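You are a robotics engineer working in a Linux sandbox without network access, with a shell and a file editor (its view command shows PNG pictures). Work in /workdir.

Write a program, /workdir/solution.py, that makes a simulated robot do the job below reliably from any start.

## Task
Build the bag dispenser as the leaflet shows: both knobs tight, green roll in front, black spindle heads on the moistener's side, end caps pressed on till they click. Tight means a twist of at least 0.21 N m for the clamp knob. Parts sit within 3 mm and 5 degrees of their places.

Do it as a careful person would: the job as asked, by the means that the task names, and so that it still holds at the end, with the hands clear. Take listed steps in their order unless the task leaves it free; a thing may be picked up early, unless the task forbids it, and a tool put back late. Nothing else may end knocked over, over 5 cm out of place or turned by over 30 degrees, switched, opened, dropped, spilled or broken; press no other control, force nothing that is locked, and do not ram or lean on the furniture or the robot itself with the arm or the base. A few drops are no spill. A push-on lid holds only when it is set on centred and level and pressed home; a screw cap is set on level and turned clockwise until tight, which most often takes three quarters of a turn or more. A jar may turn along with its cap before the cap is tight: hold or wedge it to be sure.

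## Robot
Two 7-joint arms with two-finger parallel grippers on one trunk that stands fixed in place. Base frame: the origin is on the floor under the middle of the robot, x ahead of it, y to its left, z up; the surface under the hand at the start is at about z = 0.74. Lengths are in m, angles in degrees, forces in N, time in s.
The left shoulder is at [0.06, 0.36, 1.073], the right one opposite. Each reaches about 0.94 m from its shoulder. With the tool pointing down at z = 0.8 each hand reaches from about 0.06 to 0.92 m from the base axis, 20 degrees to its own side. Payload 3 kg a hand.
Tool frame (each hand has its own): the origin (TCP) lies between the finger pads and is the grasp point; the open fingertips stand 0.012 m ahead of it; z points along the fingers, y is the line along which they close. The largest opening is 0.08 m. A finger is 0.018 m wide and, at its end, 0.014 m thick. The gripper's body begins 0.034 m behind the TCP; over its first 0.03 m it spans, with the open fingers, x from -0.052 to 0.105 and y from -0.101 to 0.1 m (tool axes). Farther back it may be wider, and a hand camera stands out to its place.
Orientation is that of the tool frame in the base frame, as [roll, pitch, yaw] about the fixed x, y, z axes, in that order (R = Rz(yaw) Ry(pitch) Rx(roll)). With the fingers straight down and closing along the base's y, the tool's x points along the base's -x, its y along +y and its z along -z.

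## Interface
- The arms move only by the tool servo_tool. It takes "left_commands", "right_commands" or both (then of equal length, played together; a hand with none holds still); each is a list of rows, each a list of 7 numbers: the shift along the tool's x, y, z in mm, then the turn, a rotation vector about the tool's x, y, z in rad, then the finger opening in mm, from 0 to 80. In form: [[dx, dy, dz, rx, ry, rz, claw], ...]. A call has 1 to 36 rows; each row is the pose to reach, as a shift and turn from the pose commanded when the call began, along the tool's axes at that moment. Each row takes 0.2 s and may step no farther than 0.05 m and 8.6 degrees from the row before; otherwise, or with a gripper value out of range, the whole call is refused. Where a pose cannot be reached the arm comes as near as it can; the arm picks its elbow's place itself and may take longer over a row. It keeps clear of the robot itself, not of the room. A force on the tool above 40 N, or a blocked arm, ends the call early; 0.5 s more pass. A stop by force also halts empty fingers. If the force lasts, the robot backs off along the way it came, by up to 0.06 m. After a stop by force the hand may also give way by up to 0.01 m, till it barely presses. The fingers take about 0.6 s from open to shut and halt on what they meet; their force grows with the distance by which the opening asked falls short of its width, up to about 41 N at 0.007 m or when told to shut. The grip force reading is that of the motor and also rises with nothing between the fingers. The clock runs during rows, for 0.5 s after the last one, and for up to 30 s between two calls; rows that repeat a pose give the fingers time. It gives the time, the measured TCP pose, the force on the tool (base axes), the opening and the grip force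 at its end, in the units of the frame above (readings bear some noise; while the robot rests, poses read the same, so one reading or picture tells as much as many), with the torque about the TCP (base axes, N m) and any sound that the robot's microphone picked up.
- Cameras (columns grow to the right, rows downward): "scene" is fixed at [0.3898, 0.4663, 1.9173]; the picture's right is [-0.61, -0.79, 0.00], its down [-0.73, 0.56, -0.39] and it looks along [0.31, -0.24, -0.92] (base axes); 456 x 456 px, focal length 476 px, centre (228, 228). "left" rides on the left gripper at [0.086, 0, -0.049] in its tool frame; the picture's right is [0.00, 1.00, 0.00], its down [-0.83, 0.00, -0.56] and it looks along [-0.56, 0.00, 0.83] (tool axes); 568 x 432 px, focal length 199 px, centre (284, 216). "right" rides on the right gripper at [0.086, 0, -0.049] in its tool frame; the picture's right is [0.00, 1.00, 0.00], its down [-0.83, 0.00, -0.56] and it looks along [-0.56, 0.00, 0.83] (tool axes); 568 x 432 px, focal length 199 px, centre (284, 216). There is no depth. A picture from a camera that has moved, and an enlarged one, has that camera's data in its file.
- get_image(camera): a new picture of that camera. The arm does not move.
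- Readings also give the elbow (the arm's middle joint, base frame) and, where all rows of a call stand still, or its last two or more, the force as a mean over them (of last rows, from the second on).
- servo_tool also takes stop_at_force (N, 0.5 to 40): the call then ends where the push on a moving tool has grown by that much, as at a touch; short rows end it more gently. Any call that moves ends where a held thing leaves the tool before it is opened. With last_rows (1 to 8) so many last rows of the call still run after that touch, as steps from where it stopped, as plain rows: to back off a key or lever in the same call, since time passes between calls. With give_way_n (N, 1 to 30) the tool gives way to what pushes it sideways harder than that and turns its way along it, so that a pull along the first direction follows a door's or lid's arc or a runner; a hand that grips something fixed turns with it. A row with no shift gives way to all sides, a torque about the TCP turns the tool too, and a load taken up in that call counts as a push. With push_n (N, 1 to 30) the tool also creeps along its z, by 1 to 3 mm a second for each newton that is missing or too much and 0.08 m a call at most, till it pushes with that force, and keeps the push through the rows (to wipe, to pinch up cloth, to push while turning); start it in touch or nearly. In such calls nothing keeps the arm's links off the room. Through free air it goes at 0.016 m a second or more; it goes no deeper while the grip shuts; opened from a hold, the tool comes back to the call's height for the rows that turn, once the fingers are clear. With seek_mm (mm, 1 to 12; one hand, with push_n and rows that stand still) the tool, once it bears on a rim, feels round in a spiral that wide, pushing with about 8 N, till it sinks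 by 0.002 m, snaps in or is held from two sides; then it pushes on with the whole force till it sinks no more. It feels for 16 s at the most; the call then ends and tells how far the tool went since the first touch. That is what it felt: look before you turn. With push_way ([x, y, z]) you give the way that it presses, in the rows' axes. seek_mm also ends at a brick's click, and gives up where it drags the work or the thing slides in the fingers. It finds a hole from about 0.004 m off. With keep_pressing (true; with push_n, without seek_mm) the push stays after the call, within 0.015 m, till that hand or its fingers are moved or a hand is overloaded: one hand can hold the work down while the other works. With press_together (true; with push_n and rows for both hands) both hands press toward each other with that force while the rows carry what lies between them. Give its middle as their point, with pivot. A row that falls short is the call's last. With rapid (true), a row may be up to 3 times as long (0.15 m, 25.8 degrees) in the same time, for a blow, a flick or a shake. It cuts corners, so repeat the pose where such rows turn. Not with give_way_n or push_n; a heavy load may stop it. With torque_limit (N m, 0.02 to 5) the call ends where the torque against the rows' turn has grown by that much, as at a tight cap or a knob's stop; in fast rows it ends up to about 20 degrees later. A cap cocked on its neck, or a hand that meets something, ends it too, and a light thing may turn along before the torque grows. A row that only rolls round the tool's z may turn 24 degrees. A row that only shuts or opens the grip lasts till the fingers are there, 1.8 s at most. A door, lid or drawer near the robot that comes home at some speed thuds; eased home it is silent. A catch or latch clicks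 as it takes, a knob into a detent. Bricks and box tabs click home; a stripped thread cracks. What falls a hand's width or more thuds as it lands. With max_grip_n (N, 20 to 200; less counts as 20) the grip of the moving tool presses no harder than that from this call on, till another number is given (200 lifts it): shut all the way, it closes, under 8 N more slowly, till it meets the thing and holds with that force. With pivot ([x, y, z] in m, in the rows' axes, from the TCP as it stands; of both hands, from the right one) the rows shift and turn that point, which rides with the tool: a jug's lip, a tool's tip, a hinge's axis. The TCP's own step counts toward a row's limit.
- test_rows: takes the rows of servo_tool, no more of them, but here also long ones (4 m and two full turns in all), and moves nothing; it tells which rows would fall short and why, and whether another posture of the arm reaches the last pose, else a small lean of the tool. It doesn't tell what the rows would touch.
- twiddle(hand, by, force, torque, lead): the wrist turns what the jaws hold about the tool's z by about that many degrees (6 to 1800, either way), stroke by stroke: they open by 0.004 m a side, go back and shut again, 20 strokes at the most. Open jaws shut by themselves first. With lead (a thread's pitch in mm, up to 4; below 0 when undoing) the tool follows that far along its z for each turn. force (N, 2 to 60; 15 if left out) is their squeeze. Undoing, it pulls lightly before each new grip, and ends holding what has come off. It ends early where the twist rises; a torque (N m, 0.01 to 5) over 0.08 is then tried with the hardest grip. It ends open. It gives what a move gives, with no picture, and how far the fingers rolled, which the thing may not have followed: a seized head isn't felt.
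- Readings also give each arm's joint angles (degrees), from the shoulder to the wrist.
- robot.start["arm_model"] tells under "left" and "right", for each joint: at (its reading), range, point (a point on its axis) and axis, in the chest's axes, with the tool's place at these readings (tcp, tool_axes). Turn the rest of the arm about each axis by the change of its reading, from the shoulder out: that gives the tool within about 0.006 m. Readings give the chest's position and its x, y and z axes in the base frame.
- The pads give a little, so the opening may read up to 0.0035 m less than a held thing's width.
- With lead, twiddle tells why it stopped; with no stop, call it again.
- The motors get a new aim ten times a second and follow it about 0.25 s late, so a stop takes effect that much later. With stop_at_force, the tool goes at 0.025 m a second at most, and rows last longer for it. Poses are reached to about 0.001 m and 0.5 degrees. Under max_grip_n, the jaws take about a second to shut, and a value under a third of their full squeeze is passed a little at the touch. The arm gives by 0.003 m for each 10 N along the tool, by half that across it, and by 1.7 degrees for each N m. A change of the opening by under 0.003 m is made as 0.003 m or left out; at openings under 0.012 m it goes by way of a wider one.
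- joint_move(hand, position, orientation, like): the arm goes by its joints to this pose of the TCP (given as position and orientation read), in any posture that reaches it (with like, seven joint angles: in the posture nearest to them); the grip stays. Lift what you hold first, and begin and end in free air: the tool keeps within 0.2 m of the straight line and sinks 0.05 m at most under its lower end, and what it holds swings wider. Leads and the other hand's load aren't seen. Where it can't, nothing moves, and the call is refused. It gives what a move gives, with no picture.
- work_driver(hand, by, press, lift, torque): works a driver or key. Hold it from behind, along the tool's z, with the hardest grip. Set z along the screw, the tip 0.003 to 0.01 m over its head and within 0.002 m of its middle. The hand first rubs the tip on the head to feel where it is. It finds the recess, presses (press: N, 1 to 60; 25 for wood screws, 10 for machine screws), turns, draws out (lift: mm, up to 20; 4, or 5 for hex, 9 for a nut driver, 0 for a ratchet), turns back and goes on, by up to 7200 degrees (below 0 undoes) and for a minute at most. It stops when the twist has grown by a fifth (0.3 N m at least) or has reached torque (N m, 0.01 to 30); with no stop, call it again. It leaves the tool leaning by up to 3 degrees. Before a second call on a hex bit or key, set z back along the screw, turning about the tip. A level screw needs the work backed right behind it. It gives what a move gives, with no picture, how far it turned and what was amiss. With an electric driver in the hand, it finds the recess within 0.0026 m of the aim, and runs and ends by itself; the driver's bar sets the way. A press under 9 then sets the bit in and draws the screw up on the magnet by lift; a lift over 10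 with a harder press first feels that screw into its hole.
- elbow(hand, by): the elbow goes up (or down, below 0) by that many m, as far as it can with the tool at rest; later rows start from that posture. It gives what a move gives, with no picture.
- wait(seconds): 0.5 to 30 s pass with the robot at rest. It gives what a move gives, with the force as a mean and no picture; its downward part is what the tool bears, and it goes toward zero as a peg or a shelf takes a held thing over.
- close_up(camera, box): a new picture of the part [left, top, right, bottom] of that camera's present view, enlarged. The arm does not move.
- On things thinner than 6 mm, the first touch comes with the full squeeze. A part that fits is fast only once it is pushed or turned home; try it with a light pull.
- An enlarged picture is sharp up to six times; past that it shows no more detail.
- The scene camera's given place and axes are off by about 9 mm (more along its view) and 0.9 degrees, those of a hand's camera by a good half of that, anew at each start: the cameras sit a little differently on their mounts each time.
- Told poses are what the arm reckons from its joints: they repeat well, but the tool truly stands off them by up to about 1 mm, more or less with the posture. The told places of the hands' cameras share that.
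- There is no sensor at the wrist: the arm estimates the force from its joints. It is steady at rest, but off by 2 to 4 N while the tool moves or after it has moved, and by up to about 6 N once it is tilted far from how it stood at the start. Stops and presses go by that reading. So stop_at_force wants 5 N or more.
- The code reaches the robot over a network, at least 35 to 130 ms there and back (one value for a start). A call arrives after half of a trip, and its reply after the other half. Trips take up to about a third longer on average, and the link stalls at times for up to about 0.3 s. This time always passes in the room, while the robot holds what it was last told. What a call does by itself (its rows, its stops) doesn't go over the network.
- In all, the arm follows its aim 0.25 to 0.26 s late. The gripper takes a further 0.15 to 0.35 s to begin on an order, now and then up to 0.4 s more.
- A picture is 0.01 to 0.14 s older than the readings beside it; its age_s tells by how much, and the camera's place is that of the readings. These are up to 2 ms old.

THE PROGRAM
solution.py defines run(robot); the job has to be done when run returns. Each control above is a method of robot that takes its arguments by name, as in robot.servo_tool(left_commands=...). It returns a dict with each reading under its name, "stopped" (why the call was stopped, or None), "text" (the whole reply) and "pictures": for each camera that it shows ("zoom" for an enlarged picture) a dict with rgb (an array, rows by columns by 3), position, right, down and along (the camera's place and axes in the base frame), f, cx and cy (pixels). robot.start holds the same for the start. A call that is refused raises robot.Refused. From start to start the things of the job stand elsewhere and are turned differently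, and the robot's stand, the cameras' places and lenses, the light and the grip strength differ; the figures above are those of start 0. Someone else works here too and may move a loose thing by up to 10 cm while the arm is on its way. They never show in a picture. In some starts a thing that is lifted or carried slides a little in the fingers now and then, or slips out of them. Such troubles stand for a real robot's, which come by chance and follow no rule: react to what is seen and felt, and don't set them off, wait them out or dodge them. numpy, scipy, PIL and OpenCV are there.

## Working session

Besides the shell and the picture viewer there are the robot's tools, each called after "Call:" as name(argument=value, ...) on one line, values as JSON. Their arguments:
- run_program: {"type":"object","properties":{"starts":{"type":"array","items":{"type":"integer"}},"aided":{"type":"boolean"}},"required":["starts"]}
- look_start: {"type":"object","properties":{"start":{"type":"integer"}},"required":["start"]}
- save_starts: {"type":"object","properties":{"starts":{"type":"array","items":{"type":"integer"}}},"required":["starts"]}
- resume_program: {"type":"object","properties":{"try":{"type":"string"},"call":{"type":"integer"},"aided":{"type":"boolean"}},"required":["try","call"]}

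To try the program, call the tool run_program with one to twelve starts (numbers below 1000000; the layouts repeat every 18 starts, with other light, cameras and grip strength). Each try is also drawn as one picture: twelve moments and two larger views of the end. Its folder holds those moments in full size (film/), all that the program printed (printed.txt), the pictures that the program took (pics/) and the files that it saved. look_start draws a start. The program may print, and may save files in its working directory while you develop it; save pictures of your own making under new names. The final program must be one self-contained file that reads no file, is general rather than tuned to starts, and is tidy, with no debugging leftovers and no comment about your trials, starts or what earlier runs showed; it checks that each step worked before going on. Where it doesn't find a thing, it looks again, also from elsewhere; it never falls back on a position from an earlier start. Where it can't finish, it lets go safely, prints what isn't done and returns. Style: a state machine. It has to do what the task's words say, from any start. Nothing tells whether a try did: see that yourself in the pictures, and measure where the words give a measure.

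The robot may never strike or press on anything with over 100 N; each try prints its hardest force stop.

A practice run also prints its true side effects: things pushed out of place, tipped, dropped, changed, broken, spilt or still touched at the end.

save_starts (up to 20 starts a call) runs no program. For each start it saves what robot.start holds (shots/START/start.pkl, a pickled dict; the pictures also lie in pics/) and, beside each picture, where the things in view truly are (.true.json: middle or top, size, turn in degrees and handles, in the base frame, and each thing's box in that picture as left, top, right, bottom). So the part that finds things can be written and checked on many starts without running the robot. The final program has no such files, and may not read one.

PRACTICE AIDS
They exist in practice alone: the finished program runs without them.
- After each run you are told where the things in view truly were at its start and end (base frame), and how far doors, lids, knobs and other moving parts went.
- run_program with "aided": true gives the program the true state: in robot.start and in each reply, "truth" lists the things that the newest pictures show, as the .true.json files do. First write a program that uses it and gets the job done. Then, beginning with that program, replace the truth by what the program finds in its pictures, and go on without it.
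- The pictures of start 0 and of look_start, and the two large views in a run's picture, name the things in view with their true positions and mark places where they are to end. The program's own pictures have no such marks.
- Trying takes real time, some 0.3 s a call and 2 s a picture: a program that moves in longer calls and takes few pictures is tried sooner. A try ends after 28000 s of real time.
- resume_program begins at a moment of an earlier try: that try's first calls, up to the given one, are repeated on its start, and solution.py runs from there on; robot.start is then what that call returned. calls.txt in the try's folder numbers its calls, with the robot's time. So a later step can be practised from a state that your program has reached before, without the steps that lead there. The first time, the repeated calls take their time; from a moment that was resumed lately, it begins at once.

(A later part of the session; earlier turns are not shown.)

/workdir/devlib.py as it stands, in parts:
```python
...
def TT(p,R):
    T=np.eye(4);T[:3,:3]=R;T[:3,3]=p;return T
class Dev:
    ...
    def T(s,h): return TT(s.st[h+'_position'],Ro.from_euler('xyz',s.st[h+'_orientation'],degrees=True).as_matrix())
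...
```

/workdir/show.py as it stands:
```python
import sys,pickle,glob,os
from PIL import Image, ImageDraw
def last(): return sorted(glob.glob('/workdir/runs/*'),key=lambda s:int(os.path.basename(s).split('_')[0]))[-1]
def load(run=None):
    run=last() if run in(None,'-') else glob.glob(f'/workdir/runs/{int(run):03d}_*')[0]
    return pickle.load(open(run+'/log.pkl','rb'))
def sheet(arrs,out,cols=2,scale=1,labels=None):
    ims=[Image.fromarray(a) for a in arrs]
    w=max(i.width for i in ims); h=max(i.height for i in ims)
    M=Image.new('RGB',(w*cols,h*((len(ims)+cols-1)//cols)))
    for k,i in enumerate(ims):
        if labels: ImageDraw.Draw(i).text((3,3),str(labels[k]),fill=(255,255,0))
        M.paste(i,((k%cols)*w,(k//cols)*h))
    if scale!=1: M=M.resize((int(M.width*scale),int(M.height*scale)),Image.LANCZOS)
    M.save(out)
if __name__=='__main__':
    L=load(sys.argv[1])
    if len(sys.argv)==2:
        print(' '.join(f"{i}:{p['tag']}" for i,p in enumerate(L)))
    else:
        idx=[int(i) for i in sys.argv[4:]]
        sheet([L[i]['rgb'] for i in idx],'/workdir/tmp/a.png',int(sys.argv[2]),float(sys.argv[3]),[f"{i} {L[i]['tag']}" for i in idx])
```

Call:
run_program(starts=[7])

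```text
start 7: the program ran to its end; ended at 64 s after 82 calls; force stops 0; side effects: none; picture: runs/006_start7/film.png
truly, at the start (base frame, m): dispenser base middle [0.731, 0.119, 0.754], turned -99.0 degrees; dispenser cheek middle [0.877, -0.107, 0.782], turned 89.0 degrees; dispenser cheek middle [0.967, 0.295, 0.782], turned -22.0 degrees; green produce roll middle [0.636, 0.418, 0.765], turned 166.0 degrees; roll spindle middle [0.653, -0.325, 0.766], turned -169.0 degrees; red produce roll middle [0.717, 0.428, 0.765], turned 179.0 degrees; roll spindle middle [0.712, -0.316, 0.766], turned -169.0 degrees; tongue bar middle [0.837, 0.518, 0.771], turned -118.0 degrees; notice plate middle [0.886, 0.491, 0.785], turned -118.0 degrees; finger moistener middle [0.819, -0.279, 0.756], turned 111.0 degrees; clamp knob middle [0.636, -0.134, 0.755], turned -101.0 degrees; clamp knob middle [0.723, -0.137, 0.755], turned -73.0 degrees; end cap middle [0.722, 0.574, 0.751], turned 158.0 degrees; end cap middle [0.595, 0.508, 0.751], turned 159.0 degrees; spindle rest middle [0.681, -0.308, 0.754], turned -82.0 degrees
truly, at the end (base frame, m): dispenser base middle [0.731, 0.119, 0.754], turned -99.0 degrees; dispenser cheek middle [0.877, -0.107, 0.782], turned 89.0 degrees; dispenser cheek middle [0.967, 0.295, 0.782], turned -22.0 degrees; green produce roll middle [0.636, 0.418, 0.765], turned 166.0 degrees; roll spindle middle [0.653, -0.325, 0.766], turned -169.0 degrees; red produce roll middle [0.717, 0.428, 0.765], turned 179.0 degrees; roll spindle middle [0.712, -0.316, 0.766], turned -169.0 degrees; tongue bar middle [0.837, 0.518, 0.771], turned -118.0 degrees; notice plate middle [0.886, 0.491, 0.785], turned -118.0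 degrees; finger moistener middle [0.819, -0.279, 0.756], turned 111.0 degrees; clamp knob middle [0.636, -0.134, 0.755], turned -101.0 degrees; clamp knob middle [0.723, -0.137, 0.755], turned -73.0 degrees; end cap middle [0.722, 0.574, 0.751], turned 158.0 degrees; end cap middle [0.595, 0.508, 0.751], turned 159.0 degrees; plate block middle [0.862, 0.504, 0.75], turned -118.0 degrees; spindle rest middle [0.681, -0.308, 0.754], turned -82.0 degrees
1.7] [-0.3  0.  -0.2] pos [0.6202, -0.2996, 0.9783] F [0.7, -0.8, -0.9] M [0.22, 0.06, 0.03] w 0.0799 0.0 q [14.9, 8.9, -9.0, 121.7, 2.2, 49.4, 4.4] None None [] 1.07
right t 33.4 err [-0.2  0.1 -0.3] [ 0.  -0.1 -0. ] pos [0.6204, -0.2995, 0.9786] F [0.9, -0.5, -0.7] M [0.21, 0.07, 0.01] w 0.0799 0.0 q [14.9, 8.9, -9.0, 121.7, 2.2, 49.4, 4.4] None None [] 0.78
right t 35.4 err [0. 0. 0.] [ 0. -0.  0.] pos [0.6204, -0.2995, 0.9786] F [0.8, -0.6, -0.7] M [0.21, 0.06, 0.03] w 0.05 0.1 q [14.9, 8.9, -9.0, 121.7, 2.2, 49.4, 4.4] None None [] 0.8
right t 37.5 err [0. 0. 0.] [ 0. -0.  0.] pos [0.6204, -0.2995, 0.9786] F [0.8, -0.5, -0.7] M [0.19, 0.05, 0.02] w 0.02 0.1 q [14.9, 8.9, -9.0, 121.7, 2.2, 49.4, 4.4] None None [] 0.88
right t 39.6 err [0. 0. 0.] [ 0. -0.  0.] pos [0.6204, -0.2995, 0.9786] F [0.8, -0.5, -0.7] M [0.2, 0.05, 0.02] w 0.0 18.2 q [14.9, 8.9, -9.0, 121.7, 2.2, 49.4, 4.4] None None [] 0.77
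left t 41.9 err [-0.3 -0.3  0.4] [ 0.   0.1 -0. ] pos [0.7066, 0.4177, 0.8949] F [-1.6, 0.8, 1.1] M [-0.22, -0.18, -0.06] w 0.0799 0.0 q [-3.9, 29.4, -1.3, 104.4, 0.9, 46.4, -5.7] None None [] 0.94
left t 43.9 err [0.3 0.2 0.1] [ 0.   0.1 -0. ] pos [0.552, 0.4182, 0.8856] F [-0.8, 1.7, 0.1] M [-0.15, -0.1, 0.0] w 0.0799 0.0 q [-4.7, 9.1, -2.0, 138.4, 0.6, 32.6, -7.2] None None [] 0.77
left t 47.4 err [ 0.3 -0.  -0. ] [-0.1 -0.2 -0. ] pos [0.6176, 0.5222, 0.8767] F [-0.9, -0.1, 2.2] M [-0.07, -0.17, 0.02] w 0.0799 0.1 q [-22.0, 21.5, 5.7, 120.8, -3.2, 37.7, -94.2] None None [] 1.39
left t 52.4 err [ 0.3 -0.5  0.1] [ 0.1 -0.2  0. ] pos [0.6003, 0.3184, 0.8766] F [-1.4, 2.6, 1.6] M [-0.36, 0.01, -0.05] w 0.0799 0.0 q [16.3, 16.6, -11.7, 129.2, 5.5, 34.5, 70.5] None None [] 2.01
left t 56.2 err [ 0.1 -0.2 -0.3] [ 0.2 -0.2  0.1] pos [0.7599, 0.558, 0.8884] F [-1.3, -0.1, 2.0] M [-0.14, -0.37, -0.09] w 0.0799 0.1 q [-17.3, 43.3, 1.9, 81.5, -1.3, 55.2, -43.3] None None [] 1.54
left t 58.0 err [22.3 -1.5  5.4] [-0.1  0.1  0. ] pos [0.8521, 0.5075, 0.9129] F [-0.5, 1.2, 2.0] M [-0.08, -0.09, 0.05] w 0.0799 0.0 q [-10.9, 72.0, 1.3, 26.1, -1.4, 81.9, -38.3] None None [] 0.83
left t 60.6 err [-0.1  0.4  1. ] [-0.1  0.1  0.1] pos [0.8201, 0.4824, 0.9084] F [-0.4, 1.9, 0.3] M [-0.22, 0.03, -0.08] w 0.0799 0.0 q [-4.9, 52.0, -6.9, 63.2, 5.9, 65.2, 18.3] None None [] 1.12
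left t 64.0 err [-12.9 -10.8   0.6] [ -0.2   0.3 -30.8] pos [0.8513, 0.5178, 0.9109] F [-0.8, 1.8, 1.1] M [-0.17, -0.18, -0.01] w 0.0799 0.0 q [-12.8, 73.0, 6.3, 24.7, -6.3, 82.1, -79.4] None None [] 1.62
```

```bash
cd /workdir; python3 show.py -
```

```text
0:knob 1:full 2:knob 3:full 4:knob 5:full 6:knob 7:full 8:spindle 9:tip 10:head 11:spindle 12:tip 13:head 14:spindle 15:tip 16:head 17:spindle 18:tip 19:head 20:moist 21:moist 22:moist 23:leaflet 24:leaflet 25:leaflet 26:leaflet 27:leaflet 28:leaflet 29:fing 30:fing 31:fing 32:fing 33:fing 34:fing 35:fing 36:fing 37:roll 38:full 39:cap 40:cap2 41:roll 42:full 43:cap 44:cap2 45:roll 46:full 47:cap 48:cap2 49:roll 50:full 51:cap 52:cap2 53:plates 54:plates 55:plates 56:plates
```

```bash
cd /workdir; python3 show.py - 4 0.7 0 2 4 8 9 15 16 19 21 41 45 43 47 51 53 55; cp tmp/a.png tmp/b.png; python3 show.py - 3 0.85 24 25 26 27 30 34
```

```text
(no output)
```

View /workdir/tmp/b.png

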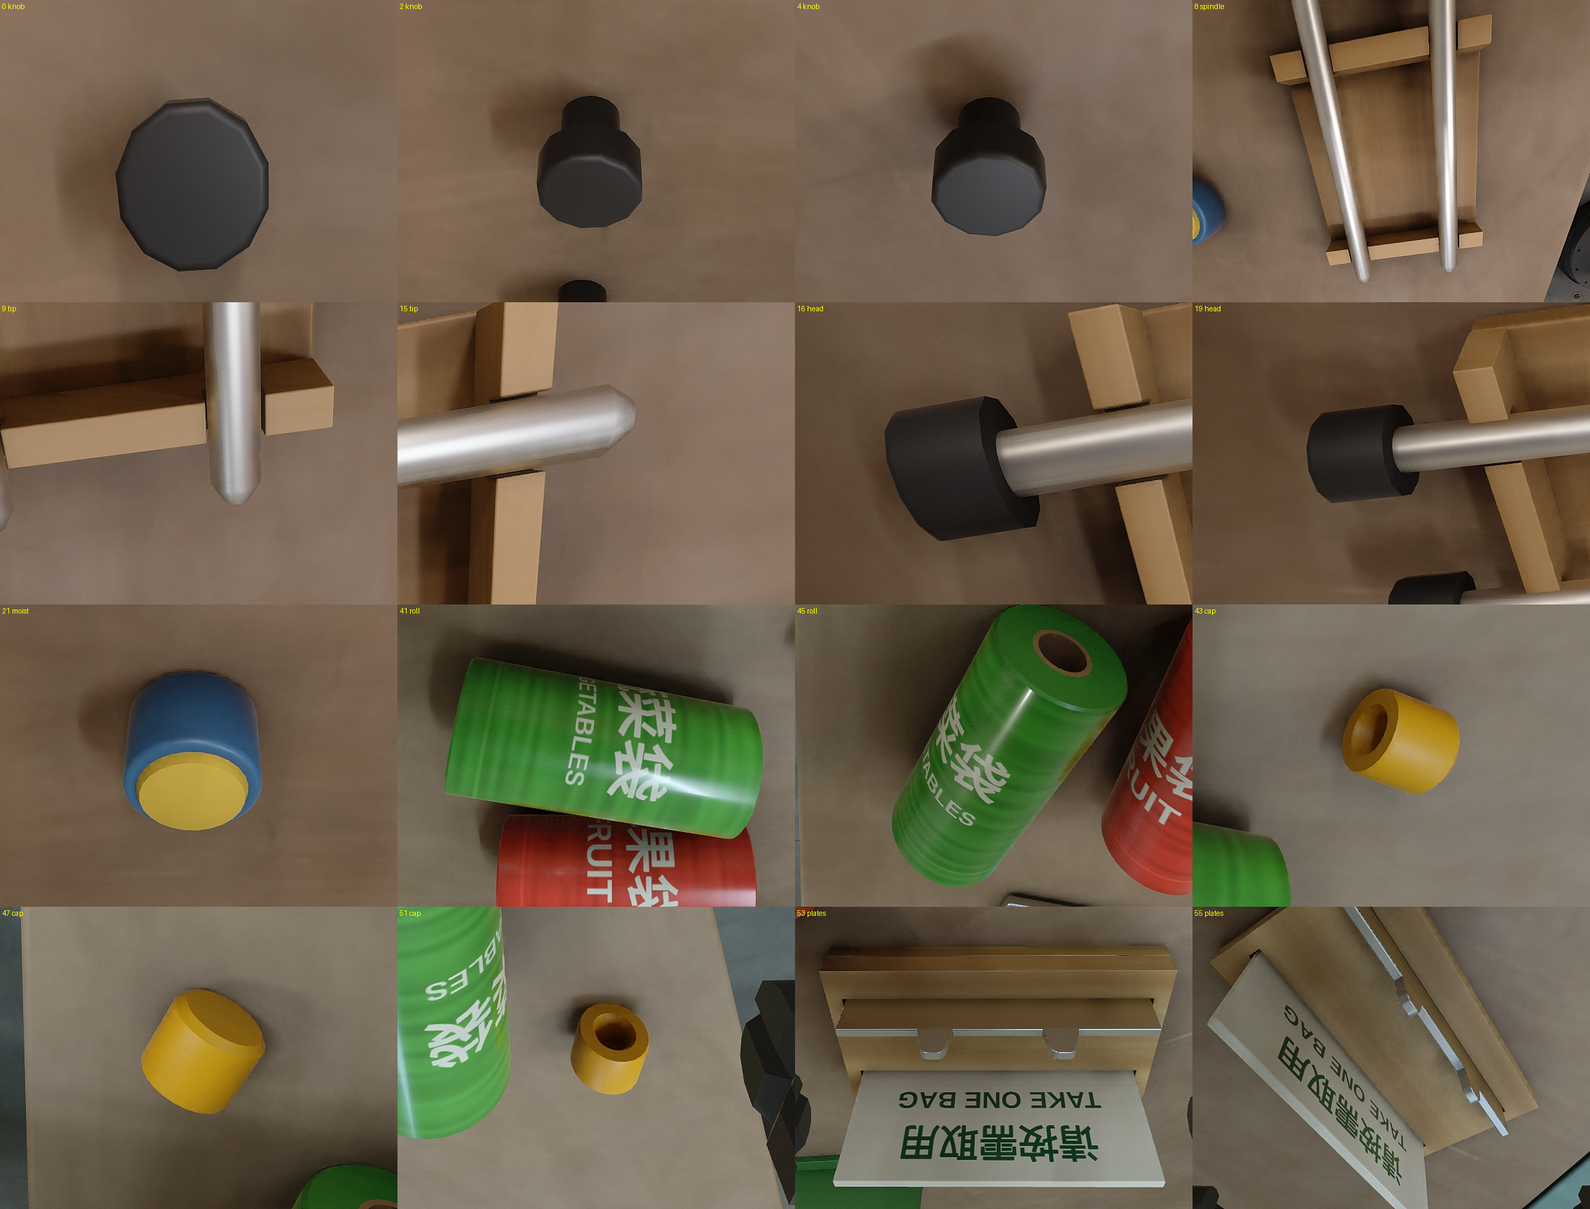

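View /workdir/tmp/a.png

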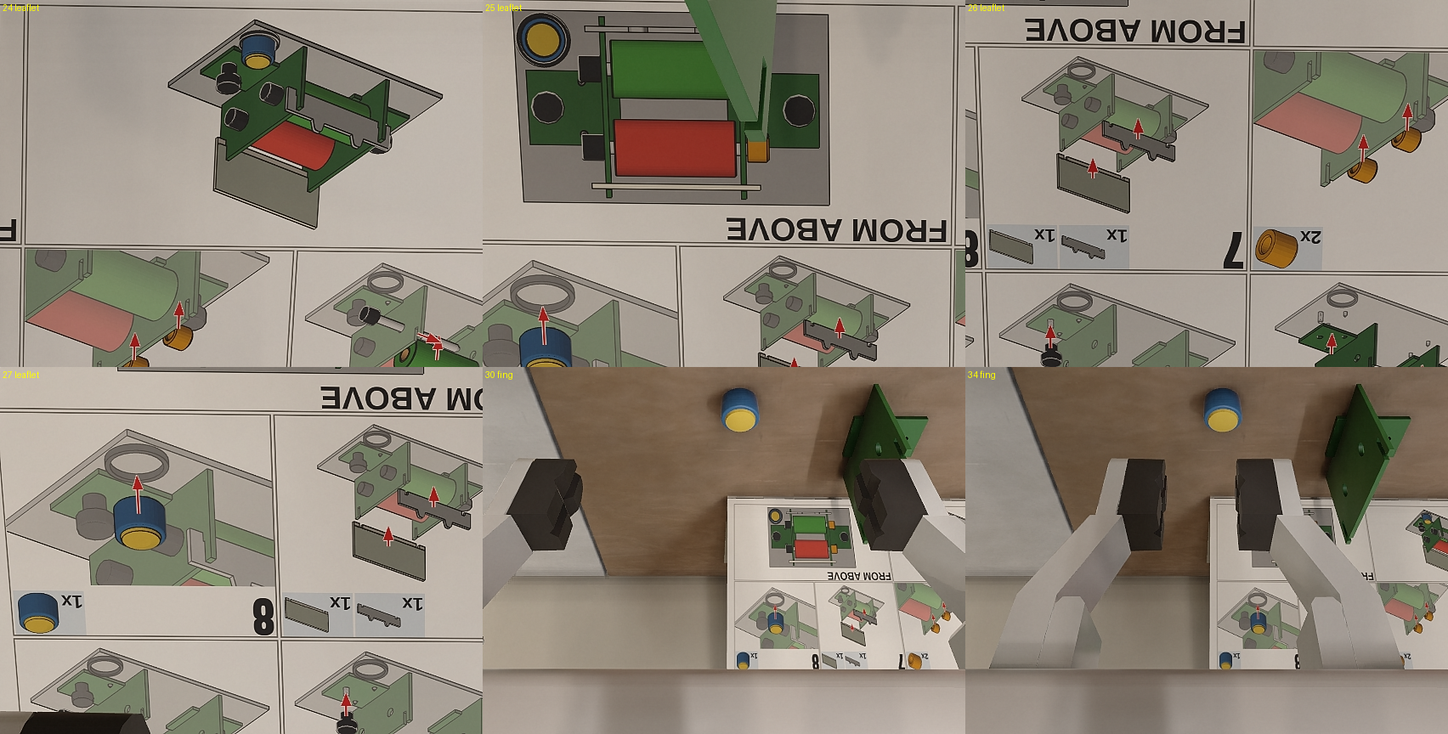

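```bash
cd /workdir; python3 - <<'EOF'
from show import *
import numpy as np
from devlib import *
np.set_printoptions(suppress=True,precision=2,linewidth=150)
for run in (5,6):
  L=load(run);prev=None
  for i,p in enumerate(L):
    C=TT(p['position'],np.array([p['right'],p['down'],p['along']]).T)
    M=np.linalg.inv(p['T'])@C
    if prev is not None and np.allclose(p['T'],prev,atol=1e-3): continue
    prev=p['T']
    print(run,i,p['cam'],M[:3,3]*1000,Ro.from_matrix(M[:3,:3]).as_euler('ZYX',degrees=True),p['age_s'])
EOF
```

```text
5 0 right [ 86.09   0.28 -49.25] [ 89.98   0.01 -34.28] 0.055
5 1 right [ 85.91  -0.13 -49.25] [ 90.01  -0.   -34.21] 0.056
5 4 right [ 86.23  -0.08 -49.1 ] [ 90.02  -0.09 -34.21] 0.051
5 7 right [ 85.98   0.25 -49.  ] [ 90.06   0.01 -34.21] 0.045
5 10 right [ 85.83  -0.37 -49.25] [ 90.    -0.02 -34.27] 0.04
5 13 right [ 85.54  -0.27 -49.2 ] [ 90.04  -0.02 -34.24] 0.033
5 16 right [ 85.67  -0.32 -49.3 ] [ 90.08  -0.03 -34.19] 0.045
5 18 right [ 86.07   0.03 -48.9 ] [ 90.01   0.06 -34.19] 0.026
5 20 right [ 86.08   0.07 -49.05] [ 90.02  -0.08 -34.15] 0.026
5 22 right [ 86.12  -0.13 -49.13] [ 90.06  -0.04 -34.27] 0.054
6 0 right [ 86.   -0.2 -49.2] [ 90.02  -0.06 -34.24] 0.025
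6 2 right [ 85.9   0.  -49.2] [ 90.06  -0.04 -34.22] 0.049
6 4 right [ 86.11   0.29 -49.2 ] [ 90.08  -0.04 -34.2 ] 0.05
6 6 right [ 86.12   0.05 -49.1 ] [ 90.02  -0.04 -34.15] 0.031
6 8 right [ 85.93  -0.05 -49.2 ] [ 90.02  -0.06 -34.2 ] 0.055
6 11 right [ 86.29   0.06 -49.55] [ 90.02  -0.07 -34.14] 0.049
6 14 right [ 86.    -0.16 -49.3 ] [ 89.97  -0.04 -34.21] 0.054
6 17 right [ 85.89   0.14 -49.35] [ 90.07  -0.03 -34.27] 0.038
6 20 right [ 86.1   -0.53 -49.1 ] [ 90.06  -0.09 -34.25] 0.043
6 21 right [ 86.03  -0.17 -49.3 ] [ 90.04  -0.08 -34.26] 0.047
6 22 right [ 86.18   0.04 -49.45] [ 90.02  -0.03 -34.15] 0.044
6 23 right [ 85.57  -0.1  -49.02] [ 90.02  -0.11 -34.25] 0.052
6 29 right [ 86.12  -0.04 -49.55] [ 90.05  -0.08 -34.22] 0.041
6 37 left [ 84.59   0.2  -49.95] [ 90.08  -0.04 -34.24] 0.04
6 41 left [ 84.59   0.1  -49.75] [ 90.09  -0.05 -34.27] 0.038
6 45 left [ 86.27   1.62 -50.1 ] [ 90.08  -0.   -34.21] 0.036
6 49 left [ 85.3   -1.19 -49.9 ] [ 90.09  -0.03 -34.2 ] 0.035
6 53 left [ 85.09   1.12 -49.6 ] [ 90.04   0.02 -34.24] 0.033
6 54 left [ 84.8    1.14 -49.65] [ 90.08  -0.06 -34.23] 0.04
6 55 left [ 84.83  -0.44 -49.75] [ 90.02  -0.01 -34.26] 0.038
6 56 left [ 85.7    1.51 -49.49] [ 90.04  -0.03 -34.29] 0.046
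```

```bash
cd /workdir; mkdir -p src; cat > src/a_core.py <<'EOF'
"""Builds the bag dispenser of the leaflet with two arms.

The parts are found by colour, measured by fitting edge models to the hand cameras' pictures,
and put together by a state machine in which every step is checked before the next one begins.
Lengths are in metres and angles in degrees; the part drawings are in millimetres.
"""
import heapq

import cv2
import numpy as np
from scipy.spatial.transform import Rotation

MM = 0.001
TABLE = 0.74
HANDS = ("left", "right")
X, Y, Z = np.eye(3)


# ---------------------------------------------------------------- geometry

def rot(axis, degrees):
    return Rotation.from_rotvec(np.asarray(axis, float) * np.radians(degrees)).as_matrix()


def frame(position=(0, 0, 0), axes=np.eye(3)):
    pose = np.eye(4)
    pose[:3, :3], pose[:3, 3] = axes, position
    return pose


def inv(pose):
    return frame(-pose[:3, :3].T @ pose[:3, 3], pose[:3, :3].T)


def apply(pose, points):
    return np.asarray(points, float) @ pose[:3, :3].T + pose[:3, 3]


def shifted(pose, shift):
    return frame(pose[:3, 3] + shift, pose[:3, :3])


def twist(values):
    return frame(values[:3], Rotation.from_rotvec(values[3:]).as_matrix())


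def untwist(pose):
    return np.r_[pose[:3, 3], Rotation.from_matrix(pose[:3, :3]).as_rotvec()]


def gap(a, b):
    """Distance and angle between two poses."""
    change = untwist(inv(a) @ b)
    return np.linalg.norm(change[:3]), np.degrees(np.linalg.norm(change[3:]))


def unit(vector):
    return vector / (np.linalg.norm(vector, axis=-1, keepdims=True) + 1e-12)


def wrap(degrees, period=360.0):
    return (degrees + period / 2) % period - period / 2


def heading(vector):
    return np.degrees(np.arctan2(vector[1], vector[0]))


def flat(x, y, yaw, z=TABLE):
    return frame((x, y, z), rot(Z, yaw))


def across(axis):
    """Two unit vectors at right angles to an axis and to each other."""
    first = unit(np.cross(axis, Z if abs(axis[2]) < 0.9 else X))
    return first, np.cross(axis, first)


EOF
cat > src/b_shape.py <<'EOF'
# ---------------------------------------------------------------- part drawings

class Shape:
    """A part as edges to look for, and as boxes and rods that hide what lies behind them."""

    def __init__(self, step=2.0):
        self.step = step
        self.edges = np.zeros((0, 4, 3))
        self.boxes, self.rods = [], []

    def _add(self, points, tangents, face_a, face_b):
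        rows = np.stack(np.broadcast_arrays(points * MM, tangents, face_a, face_b), axis=1)
        self.edges = np.concatenate([self.edges, rows])

    def line(self, a, b, face_a, face_b):
        a, b = np.array(a, float), np.array(b, float)
        count = int(np.linalg.norm(b - a) / self.step + 0.63)
        if count:
            share = (np.arange(count)[:, None] + 1) / (count + 1)
            self._add(a + share * (b - a), unit(b - a), face_a, face_b)

    def rim(self, centre, axis, radius, side=1):
        """A circular edge of a face that looks along axis; side is -1 for a hole."""
        first, second = across(axis)
        count = max(16, int(2 * np.pi * radius / self.step * 1.5 + 0.63))
        angle = np.linspace(0, 2 * np.pi, count, endpoint=False)[:, None]
        radial = np.cos(angle) * first + np.sin(angle) * second
        self._add(np.array(centre) + radius * radial, np.cross(axis, radial), axis, side * radial)

    def plate(self, outline, axis, low, high):
        """The edges of a counter-clockwise outline drawn out along a coordinate axis."""
        normal, first, second = np.roll(np.eye(3), -axis, axis=0)
        corners = np.array([u * first + v * second for u, v in outline])
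        sides = unit(np.cross(np.roll(corners, -1, axis=0) - corners, normal))
        for k, corner in enumerate(corners):
            after = corners[(k + 1) % len(corners)]
            self.line(corner + low * normal, after + low * normal, -normal, sides[k])
            self.line(corner + high * normal, after + high * normal, normal, sides[k])
            self.line(corner + low * normal, corner + high * normal, sides[k - 1], sides[k])

    def solid(self, low, high):
        self.boxes.append((np.array(low) * MM, np.array(high) * MM))

    def box(self, low, high):
        self.plate([(low[0], low[1]), (high[0], low[1]), (high[0], high[1]), (low[0], high[1])], 2, low[2], high[2])
        self.solid(low, high)

    def rod(self, a, b, radius, rims=(True, True)):
        a, b = np.array(a, float), np.array(b, float)
        for end, axis, drawn in ((a, unit(a - b), rims[0]), (b, unit(b - a), rims[1])):
            if drawn:
                self.rim(end, axis, radius)
        self.rods.append((a * MM, b * MM, radius * MM))

    def seen_from(self, eye):
        """Points, tangents and outward normals (zero on creases) of the edges that face an eye."""
        points, tangents, face_a, face_b = self.edges.transpose(1, 0, 2)
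        sight = unit(eye - points)
        front_a, front_b = (face_a * sight).sum(1) > 0, (face_b * sight).sum(1) > 0
        outward = (face_a + face_b) * (front_a != front_b)[:, None]
        keep = front_a | front_b
        found = [np.stack([points, tangents, outward], axis=1)[keep]]
        for a, b, radius in self.rods:
            axis = unit(b - a)
            toward = (eye - a) - ((eye - a) @ axis) * axis
            ratio = radius / np.linalg.norm(toward)
            count = int(np.linalg.norm(b - a) / MM / self.step + 0.63)
            if ratio < 0.95 and count:
                share = (np.arange(count)[:, None] + 1) / (count + 1)
                for sign in (1, -1):
                    normal = ratio * unit(toward) + sign * np.sqrt(1 - ratio ** 2) * np.cross(axis, unit(toward))
                    found.append(np.stack(np.broadcast_arrays(a + share * (b - a) + radius * normal, axis, normal), axis=1))
        return np.concatenate(found).transpose(1, 0, 2)

    def hides(self, points, eye, margin):
        """Which points are hidden from an eye by the solids, grown by a margin."""
        rays = eye - points
        rays = np.where(np.abs(rays) < 1e-9, 1e-9, rays)
        hidden = np.zeros(len(points), bool)
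        for low, high in self.boxes:
            near, far = (low - margin - points) / rays, (high + margin - points) / rays
            hidden |= np.minimum(near, far).max(1).clip(0) < np.maximum(near, far).min(1).clip(None, 1)
        for a, b, radius in self.rods:
            axis = unit(b - a)
            height, climb = (points - a) @ axis, rays @ axis + 1e-12
            start, way = points - a - height[:, None] * axis, rays - climb[:, None] * axis
            speed = (way ** 2).sum(1) + 1e-15
            middle = -(start * way).sum(1) / speed
            spread = middle ** 2 - ((start ** 2).sum(1) - (radius + margin) ** 2) / speed
            half = np.sqrt(spread.clip(0))
            near, far = (-margin - height) / climb, (np.linalg.norm(b - a) + margin - height) / climb
            enter = np.maximum(middle - half, np.minimum(near, far)).clip(0)
            hidden |= enter < np.minimum(middle + half, np.maximum(near, far)).clip(None, 1)
        return hidden

    def hulls(self):
        """The corner points of each solid."""
        found = [np.array([(x, y, z) for x in (low[0], high[0]) for y in (low[1], high[1]) for z in (low[2], high[2])])
                 for low, high in self.boxes]
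        angle = np.linspace(0, 2 * np.pi, 16, endpoint=False)[:, None]
        for a, b, radius in self.rods:
            first, second = across(unit(b - a))
            circle = radius * (np.cos(angle) * first + np.sin(angle) * second)
            found.append(np.vstack([a + circle, b + circle]))
        return found


EOF
cat > geomfit.py <<'EOF'
# offline: fit dimensions + poses + mounts to logged pictures
import sys; sys.path.insert(0,'/workdir')
exec(open('/workdir/src/a_core.py').read()); exec(open('/workdir/src/b_shape.py').read())
from show import load,sheet
np.set_printoptions(suppress=True,precision=2,linewidth=170)
MOUNT0=frame((.086,0,-.0492),Rotation.from_euler('ZYX',[90,0,-34.22],degrees=True).as_matrix())
OPP=np.array([[.577,.577,.577],[1.06,-1.06,0],[.61,.61,-1.22]],np.float32)
def gripper(w):
    s=Shape();w=w*500
    for g in(1,-1):
        for a,b,c,d,e in((0,15,9.5,-10,12.5),(6,24,10.5,-24,-8),(4,27,11,-46,-22)):
            s.solid((-c,min(g*(w+a),g*(w+b)),d),(c,max(g*(w+a),g*(w+b)),e))
    s.solid((-22,-102,-100),(22,102,-33));return s
def prep(p):
    if 'F' not in p: p['F']=cv2.GaussianBlur(p['rgb'].astype(np.float32)@OPP.T,(0,0),.7)
def proj(p,Xc): return p['f']*Xc[:,:2]/Xc[:,2:]+[p['cx']-.5,p['cy']-.5]
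def measure(p,uv,n,R,sig):
    o=np.arange(-R-2,R+3,dtype=np.float32);t=np.stack([-n[:,1],n[:,0]],1);prof=0
    for k in(-1.5,0,1.5):
        q=(uv[:,None]+o[None,:,None]*n[:,None]+k*t[:,None]).astype(np.float32)
        prof=prof+cv2.remap(p['F'],q[...,0],q[...,1],cv2.INTER_LINEAR,borderMode=cv2.BORDER_REPLICATE)/3
    m=np.linalg.norm(prof[:,2:]-prof[:,:-2],axis=2);c=m[:,1:-1];pk=(c>=m[:,:-2])&(c>m[:,2:])
    sc=pk*c**2/(c**2+12**2)*np.exp(-.5*(o[2:-2][None]/sig[:,None])**2);i=sc.argmax(1);r=np.arange(len(i))
    a,b,d=m[r,i],m[r,i+1],m[r,i+2]
    return o[2:-2][i]+.5*(a-d)/np.minimum(a-2*b+d,-1e-6),pk[r,i]*b**2/(b**2+12**2)*(b>5)
def visible(p,mount,objs,o,S):
    C=p['T']@mount;T=o['T'] if not o.get('held') else p['T']@o['T'];eye=apply(inv(T),C[:3,3]);P,t,out=S.seen_from(eye)
    W=apply(T,P);Xc=apply(inv(C),W);ok=Xc[:,2]>.02;Xc[~ok,2]=1;uv=proj(p,Xc);H,Wd=p['rgb'].shape[:2]
    ok&=(uv[:,0]>3)&(uv[:,1]>3)&(uv[:,0]<Wd-4)&(uv[:,1]<H-4)
    ok&=~S.hides(P,eye,-.0002)
    for q in objs:
        if q is not o:
            Tq=q['T'] if not q.get('held') else p['T']@q['T']
            ok&=~q['S'].hides(apply(inv(Tq),W),apply(inv(Tq),C[:3,3]),-.0002)
    ok&=~gripper(p['w']).hides(apply(inv(p['T']),W),mount[:3,3],.001)
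    Rc=C[:3,:3].T@T[:3,:3];d=proj(p,Xc+1e-4*t@Rc.T)-uv;n=unit(np.stack([d[:,1],-d[:,0]],1))
    return ok,P,Xc,uv,n,Rc,eye
def gfit(objs,views,mounts,dims,free,sigs,mfree=True,vfree=0):
    for p in views:prep(p);p.setdefault('dT',np.zeros(6));p.setdefault('T0',p['T'].copy())
    no=len(objs);N=6*no+12+len(free)+6*len(views)
    for sg in sigs:
        for o in objs:o['S']=o['mk'](dims)
        alt={k:[o['mk']({**dims,k:dims[k]+1e-3}) for o in objs] for k in free}
        A=[];b=[];w=[];px=[]
        for vi,p in enumerate(views):
            mi=HANDS.index(p['cam'])
            for oi,o in enumerate(objs):
                if 'only' in o and p['id'] not in o['only']:continue
                ok,P,Xc,uv,n,Rc,eye=visible(p,mounts[p['cam']],objs,o,o['S'])
                if ok.sum()<3:continue
                Pa=P;P,Xc,uv,n=P[ok],Xc[ok],uv[ok],n[ok];s=np.maximum(sg*MM*p['f']/Xc[:,2],1.)
                off,st=measure(p,uv,n,int(min(40,2.5*s.max()))+1,s)
                g=np.c_[n,-(n*Xc[:,:2]).sum(1)/Xc[:,2]]*p['f']/Xc[:,2:];go=g@Rc;J=np.zeros((len(P),N))
                J[:,6*oi:6*oi+6]=np.c_[go,np.cross(P,go)];J[:,6*no+6*mi:6*no+6*mi+6]=-np.c_[g,np.cross(Xc,g)]
                if not o.get('held'):
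                    M=mounts[p['cam']];gt=g@M[:3,:3].T;k=6*no+12+len(free)+6*vi;J[:,k:k+6]=-np.c_[gt,np.cross(apply(M,Xc),gt)]
                for ki,k in enumerate(free):
                    P2=alt[k][oi].seen_from(eye)[0]
                    if len(P2)==len(Pa):J[:,6*no+12+ki]=((P2-Pa)[ok]*go).sum(1)/1e-3
                A.append(J);b.append(off);w.append(st);px.append(s)
        A,b,w,px=map(np.concatenate,(A,b,w,px))
        pri=np.concatenate([np.array(o['dof'])*[.01,.01,.01,.1,.1,.1] for o in objs]+[np.array([.005]*3+[.01]*3)*mfree]*2+[np.ones(len(free))*2]+[np.array([.0002]*3+[.0006]*3)*vfree]*len(views))
        x0=np.zeros(N);x0[N-6*len(views):]=-np.concatenate([p['dT'] for p in views])
        f=pri>0;x=np.zeros(N)
        for it in range(8):
            r=b-A@x;ww=w/(1+(r/np.maximum(.5*px,.5))**2)**2/np.maximum(.5*px,.7)**2*.1
            x[f]=np.linalg.solve((A[:,f].T*ww)@A[:,f]+np.diag(pri[f]**-2.),A[:,f].T@(ww*b)+x0[f]*pri[f]**-2.)
        for oi,o in enumerate(objs):o['T']=o['T']@twist(x[6*oi:6*oi+6])
        for mi,h in enumerate(HANDS):mounts[h]=mounts[h]@twist(x[6*no+6*mi:6*no+6*mi+6])
        for ki,k in enumerate(free):dims[k]+=x[6*no+12+ki]
        for vi,p in enumerate(views):
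            k=6*no+12+len(free)+6*vi;p['dT']=p['dT']+x[k:k+6];p['T']=p['T0']@twist(p['dT'])
    r=b-A@x;print('n',len(r),'inl',round(float(np.mean((np.abs(r)<1)&(w>.2))),2),'med',np.median(np.abs(r[w>.2])).round(2))
    for o in objs:o['S']=o['mk'](dims)
def overlay(objs,views,mounts,cols=2,scale=1,out='/workdir/tmp/a.png'):
    ims=[]
    for p in views:
        im=p['rgb'].copy()
        for o in objs:
            ok,P,Xc,uv,n,Rc,eye=visible(p,mounts[p['cam']],objs,o,o['S'])
            for u in uv[ok]:cv2.circle(im,(int(u[0]*16),int(u[1]*16)),12,(255,0,255),-1,cv2.LINE_AA,4)
        ims.append(im)
    sheet(ims,out,cols,scale,[p['id'] for p in views])
def logs(*runs):
    V={}
    for r in runs:
        for i,p in enumerate(load(r)):p['id']=f'{r}.{i}';V[p['id']]=p
    return V
def rep(objs,mounts,dims,free):
    for o in objs:print(o['n'],o['T'][:3,3]*1000,Rotation.from_matrix(o['T'][:3,:3]).as_euler('xyz',degrees=True))
    for h in HANDS:d=untwist(inv(MOUNT0)@mounts[h]);print(h,d[:3]*1000,np.degrees(d[3:]))
    print({k:round(float(dims[k]),2) for k in free})
D=dict(bl=142,bw=88,bt=5,sx=117,sh=28,sr=4,px=80,py=22,pr=3,ph=12,rx=116,ry=-62,ro=26,ri=22,rh=11,
 wl=83,wt=3,wh=85,fw=35,fi=-18,fo=66,ft=6,hy=32,hz=52,hr=7,n0=68,n1=75,nd=14,cpx=16,cpy=22,cpr=4,csx=50,csr=5)
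def base(d):
    s=Shape(3);s.box((-d['bl'],-d['bw'],0),(d['bl'],d['bw'],d['bt']));s.step=1.5
    for g in(1,-1):
        s.rod((g*d['sx'],0,d['bt']),(g*d['sx'],0,d['sh']),d['sr'],(False,False));s.rim((g*d['sx'],0,d['sh']+.3),Z,d['sr']-.6)
        for k in(1,-1):s.rod((g*d['px'],k*d['py'],d['bt']),(g*d['px'],k*d['py'],d['ph']),d['pr'],(True,False))
    s.rod((d['rx'],d['ry'],d['bt']),(d['rx'],d['ry'],d['rh']),d['ro']);s.rim((d['rx'],d['ry'],d['rh']),Z,d['ri'],-1)
    return s
def cheek(d):
    s=Shape(2);L,H,a,b,n=d['wl'],d['wh'],d['n0'],d['n1'],d['wh']-d['nd'];t=d['wt']
    s.plate([(-L,0),(L,0),(L,H),(b,H),(b,n),(a,n),(a,H),(-a,H),(-a,n),(-b,n),(-b,H),(-L,H)],0,-t,t)
    s.solid((-t,-L,0),(t,L,n));s.solid((-t,-a,0),(t,a,H));s.solid((-t,b,0),(t,L,H));s.solid((-t,-L,0),(t,-b,H))
    s.box((d['fi'],-d['fw'],0),(d['fo'],d['fw'],d['ft']))
    for g in(1,-1):
        for k in(1,-1):s.rim((g*t,k*d['hy'],d['hz']),g*X,d['hr'],-1)
        s.rim((d['cpx'],g*d['cpy'],d['ft']),Z,d['cpr'],-1)
    s.rim((d['csx'],0,d['ft']),Z,d['csr'],-1);return s
EOF
cat > g1.py <<'EOF'
from geomfit import *
V=logs(5,6)
mounts={h:MOUNT0.copy() for h in HANDS}
objs=[dict(n='base',mk=base,T=flat(.731,.119,-99),dof=[1,1,0,0,0,1]),dict(n='cheek',mk=cheek,T=flat(.877,-.107,89)@frame((-.024,0,0)),dof=[1,1,0,0,0,1])]
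views=[V[f'5.{i}'] for i in range(23)]
full=[p for p in views if p['f']<200]
gfit(objs,full,mounts,D,[],[6,6,4,4,3,2,2,1.5,1]);rep(objs,mounts,D,[])
overlay(objs,[V[k] for k in '5.5 5.6 5.17 5.19 5.21 5.3'.split()],mounts,3,.9)
EOF
python3 g1.py
```

```text
n 12715 inl 0.57 med 0.79
base [731.08 119.75 740.  ] [  0.     0.   -98.88]
cheek [ 875.35 -135.62  740.  ] [ 0.    0.   89.29]
left [0. 0. 0.] [0. 0. 0.]
right [ 2.52 -4.51 -6.93] [-0.27 -0.17 -0.11]
{}
```

View /workdir/tmp/a.png

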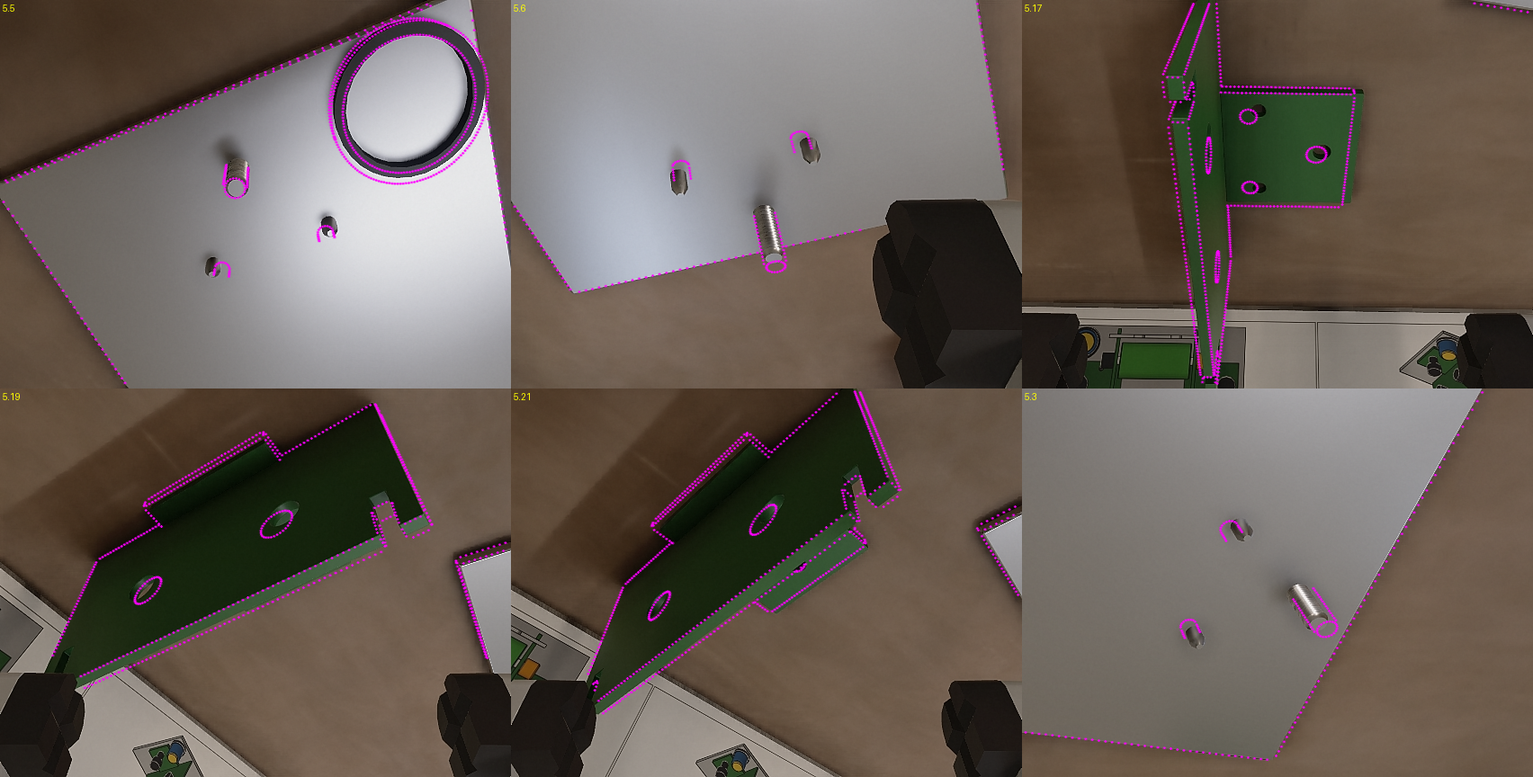

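```bash
cd /workdir; cat > g1.py <<'EOF'
from geomfit import *
import pickle
V=logs(5,6)
mounts={h:MOUNT0.copy() for h in HANDS}
mounts['right']=MOUNT0@twist(np.r_[.0025,-.003,-.004,0,0,0])
D.update(px=84,py=24,fi=-12,fo=72,hy=34,hz=54,cpx=21,csx=54,cpy=24,ro=24.5,ri=20.5,nd=17,bt=4,sx=117)
objs=[dict(n='base',mk=base,T=flat(.731,.119,-99),dof=[1,1,0,0,0,1]),dict(n='cheek',mk=cheek,T=flat(.877,-.107,89)@frame((-.03,0,0)),dof=[1,1,0,0,0,1])]
views=[V[f'5.{i}'] for i in range(23)]
free=[k for k in D if k not in('wh',)]
gfit(objs,views,mounts,D,[],[3,2,2,1.5]);rep(objs,mounts,D,[])
gfit(objs,views,mounts,D,free,[2,2,1.5,1.5,1,1,1,.7,.7,.5,.5],vfree=1);rep(objs,mounts,D,free)
gfit(objs,views,mounts,D,list(D),[.5,.5,.4,.3,.3,.3],vfree=1);rep(objs,mounts,D,list(D))
print([np.round(p['dT'][:3]*1000,1) for p in views[::3]])
pickle.dump((D,mounts),open('tmp/g1.pkl','wb'))
overlay(objs,[V[k] for k in '5.5 5.6 5.17 5.19 5.21 5.3'.split()],mounts,3,.9)
EOF
time python3 g1.py
```

```text
n 18335 inl 0.57 med 0.77
base [731.12 118.66 740.  ] [  0.     0.   -98.75]
cheek [ 875.53 -137.32  740.  ] [ 0.    0.   90.49]
left [0. 0. 0.] [0. 0. 0.]
right [ 2.23 -6.21 -5.06] [-0.49 -0.12 -0.17]
{}
n 17768 inl 0.84 med 0.18
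base [731.21 118.97 740.  ] [  0.     0.   -98.77]
cheek [ 876.55 -135.37  740.  ] [ 0.    0.   89.45]
left [0. 0. 0.] [0. 0. 0.]
right [ 1.48 -3.64 -6.51] [-0.36  0.05 -0.11]
{'bl': 140.91, 'bw': 86.89, 'bt': 7.95, 'sx': 114.8, 'sh': 27.9, 'sr': 3.84, 'px': 82.92, 'py': 24.01, 'pr': 2.87, 'ph': 12.0, 'rx': 115.95, 'ry': -61.55, 'ro': 24.43, 'ri': 20.64, 'rh': 13.92, 'wl': 82.83, 'wt': 2.35, 'fw': 33.94, 'fi': -13.4, 'fo': 70.49, 'ft': 4.75, 'hy': 35.98, 'hz': 48.23, 'hr': 6.77, 'n0': 68.9, 'n1': 75.12, 'nd': 19.88, 'cpx': 20.51, 'cpy': 24.0, 'cpr': 3.39, 'csx': 52.57, 'csr': 4.44}
n 17830 inl 0.83 med 0.17
base [731.21 118.98 740.  ] [  0.     0.   -98.77]
cheek [ 876.52 -135.33  740.  ] [ 0.    0.   89.45]
left [0. 0. 0.] [0. 0. 0.]
right [ 1.51 -3.7  -6.37] [-0.36  0.05 -0.1 ]
{'bl': 140.98, 'bw': 86.9, 'bt': 7.83, 'sx': 114.78, 'sh': 28.05, 'sr': 3.84, 'px': 82.92, 'py': 24.02, 'pr': 2.83, 'ph': 12.0, 'rx': 115.9, 'ry': -61.56, 'ro': 24.41, 'ri': 20.64, 'rh': 13.86, 'wl': 82.83, 'wt': 2.34, 'wh': 84.8, 'fw': 33.97, 'fi': -13.46, 'fo': 70.48, 'ft': 4.61, 'hy': 36.0, 'hz': 48.06, 'hr': 6.74, 'n0': 68.84, 'n1': 75.09, 'nd': 19.82, 'cpx': 20.49, 'cpy': 23.98, 'cpr': 3.37, 'csx': 52.59, 'csr': 4.44}
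[array([-0.,  0., -0.]), array([ 0. ,  0.1, -0. ]), array([-0. , -0.1, -0. ]), array([-0. ,  0. , -0.1]), array([ 0.1, -0.1,  0. ]), array([-0., -0., -0.]), array([ 0. ,  0.1, -0. ]), array([ 0.1, -0.1,  0.1])]
real	0m48.602s
user	0m55.885s
sys	0m0.834s
```

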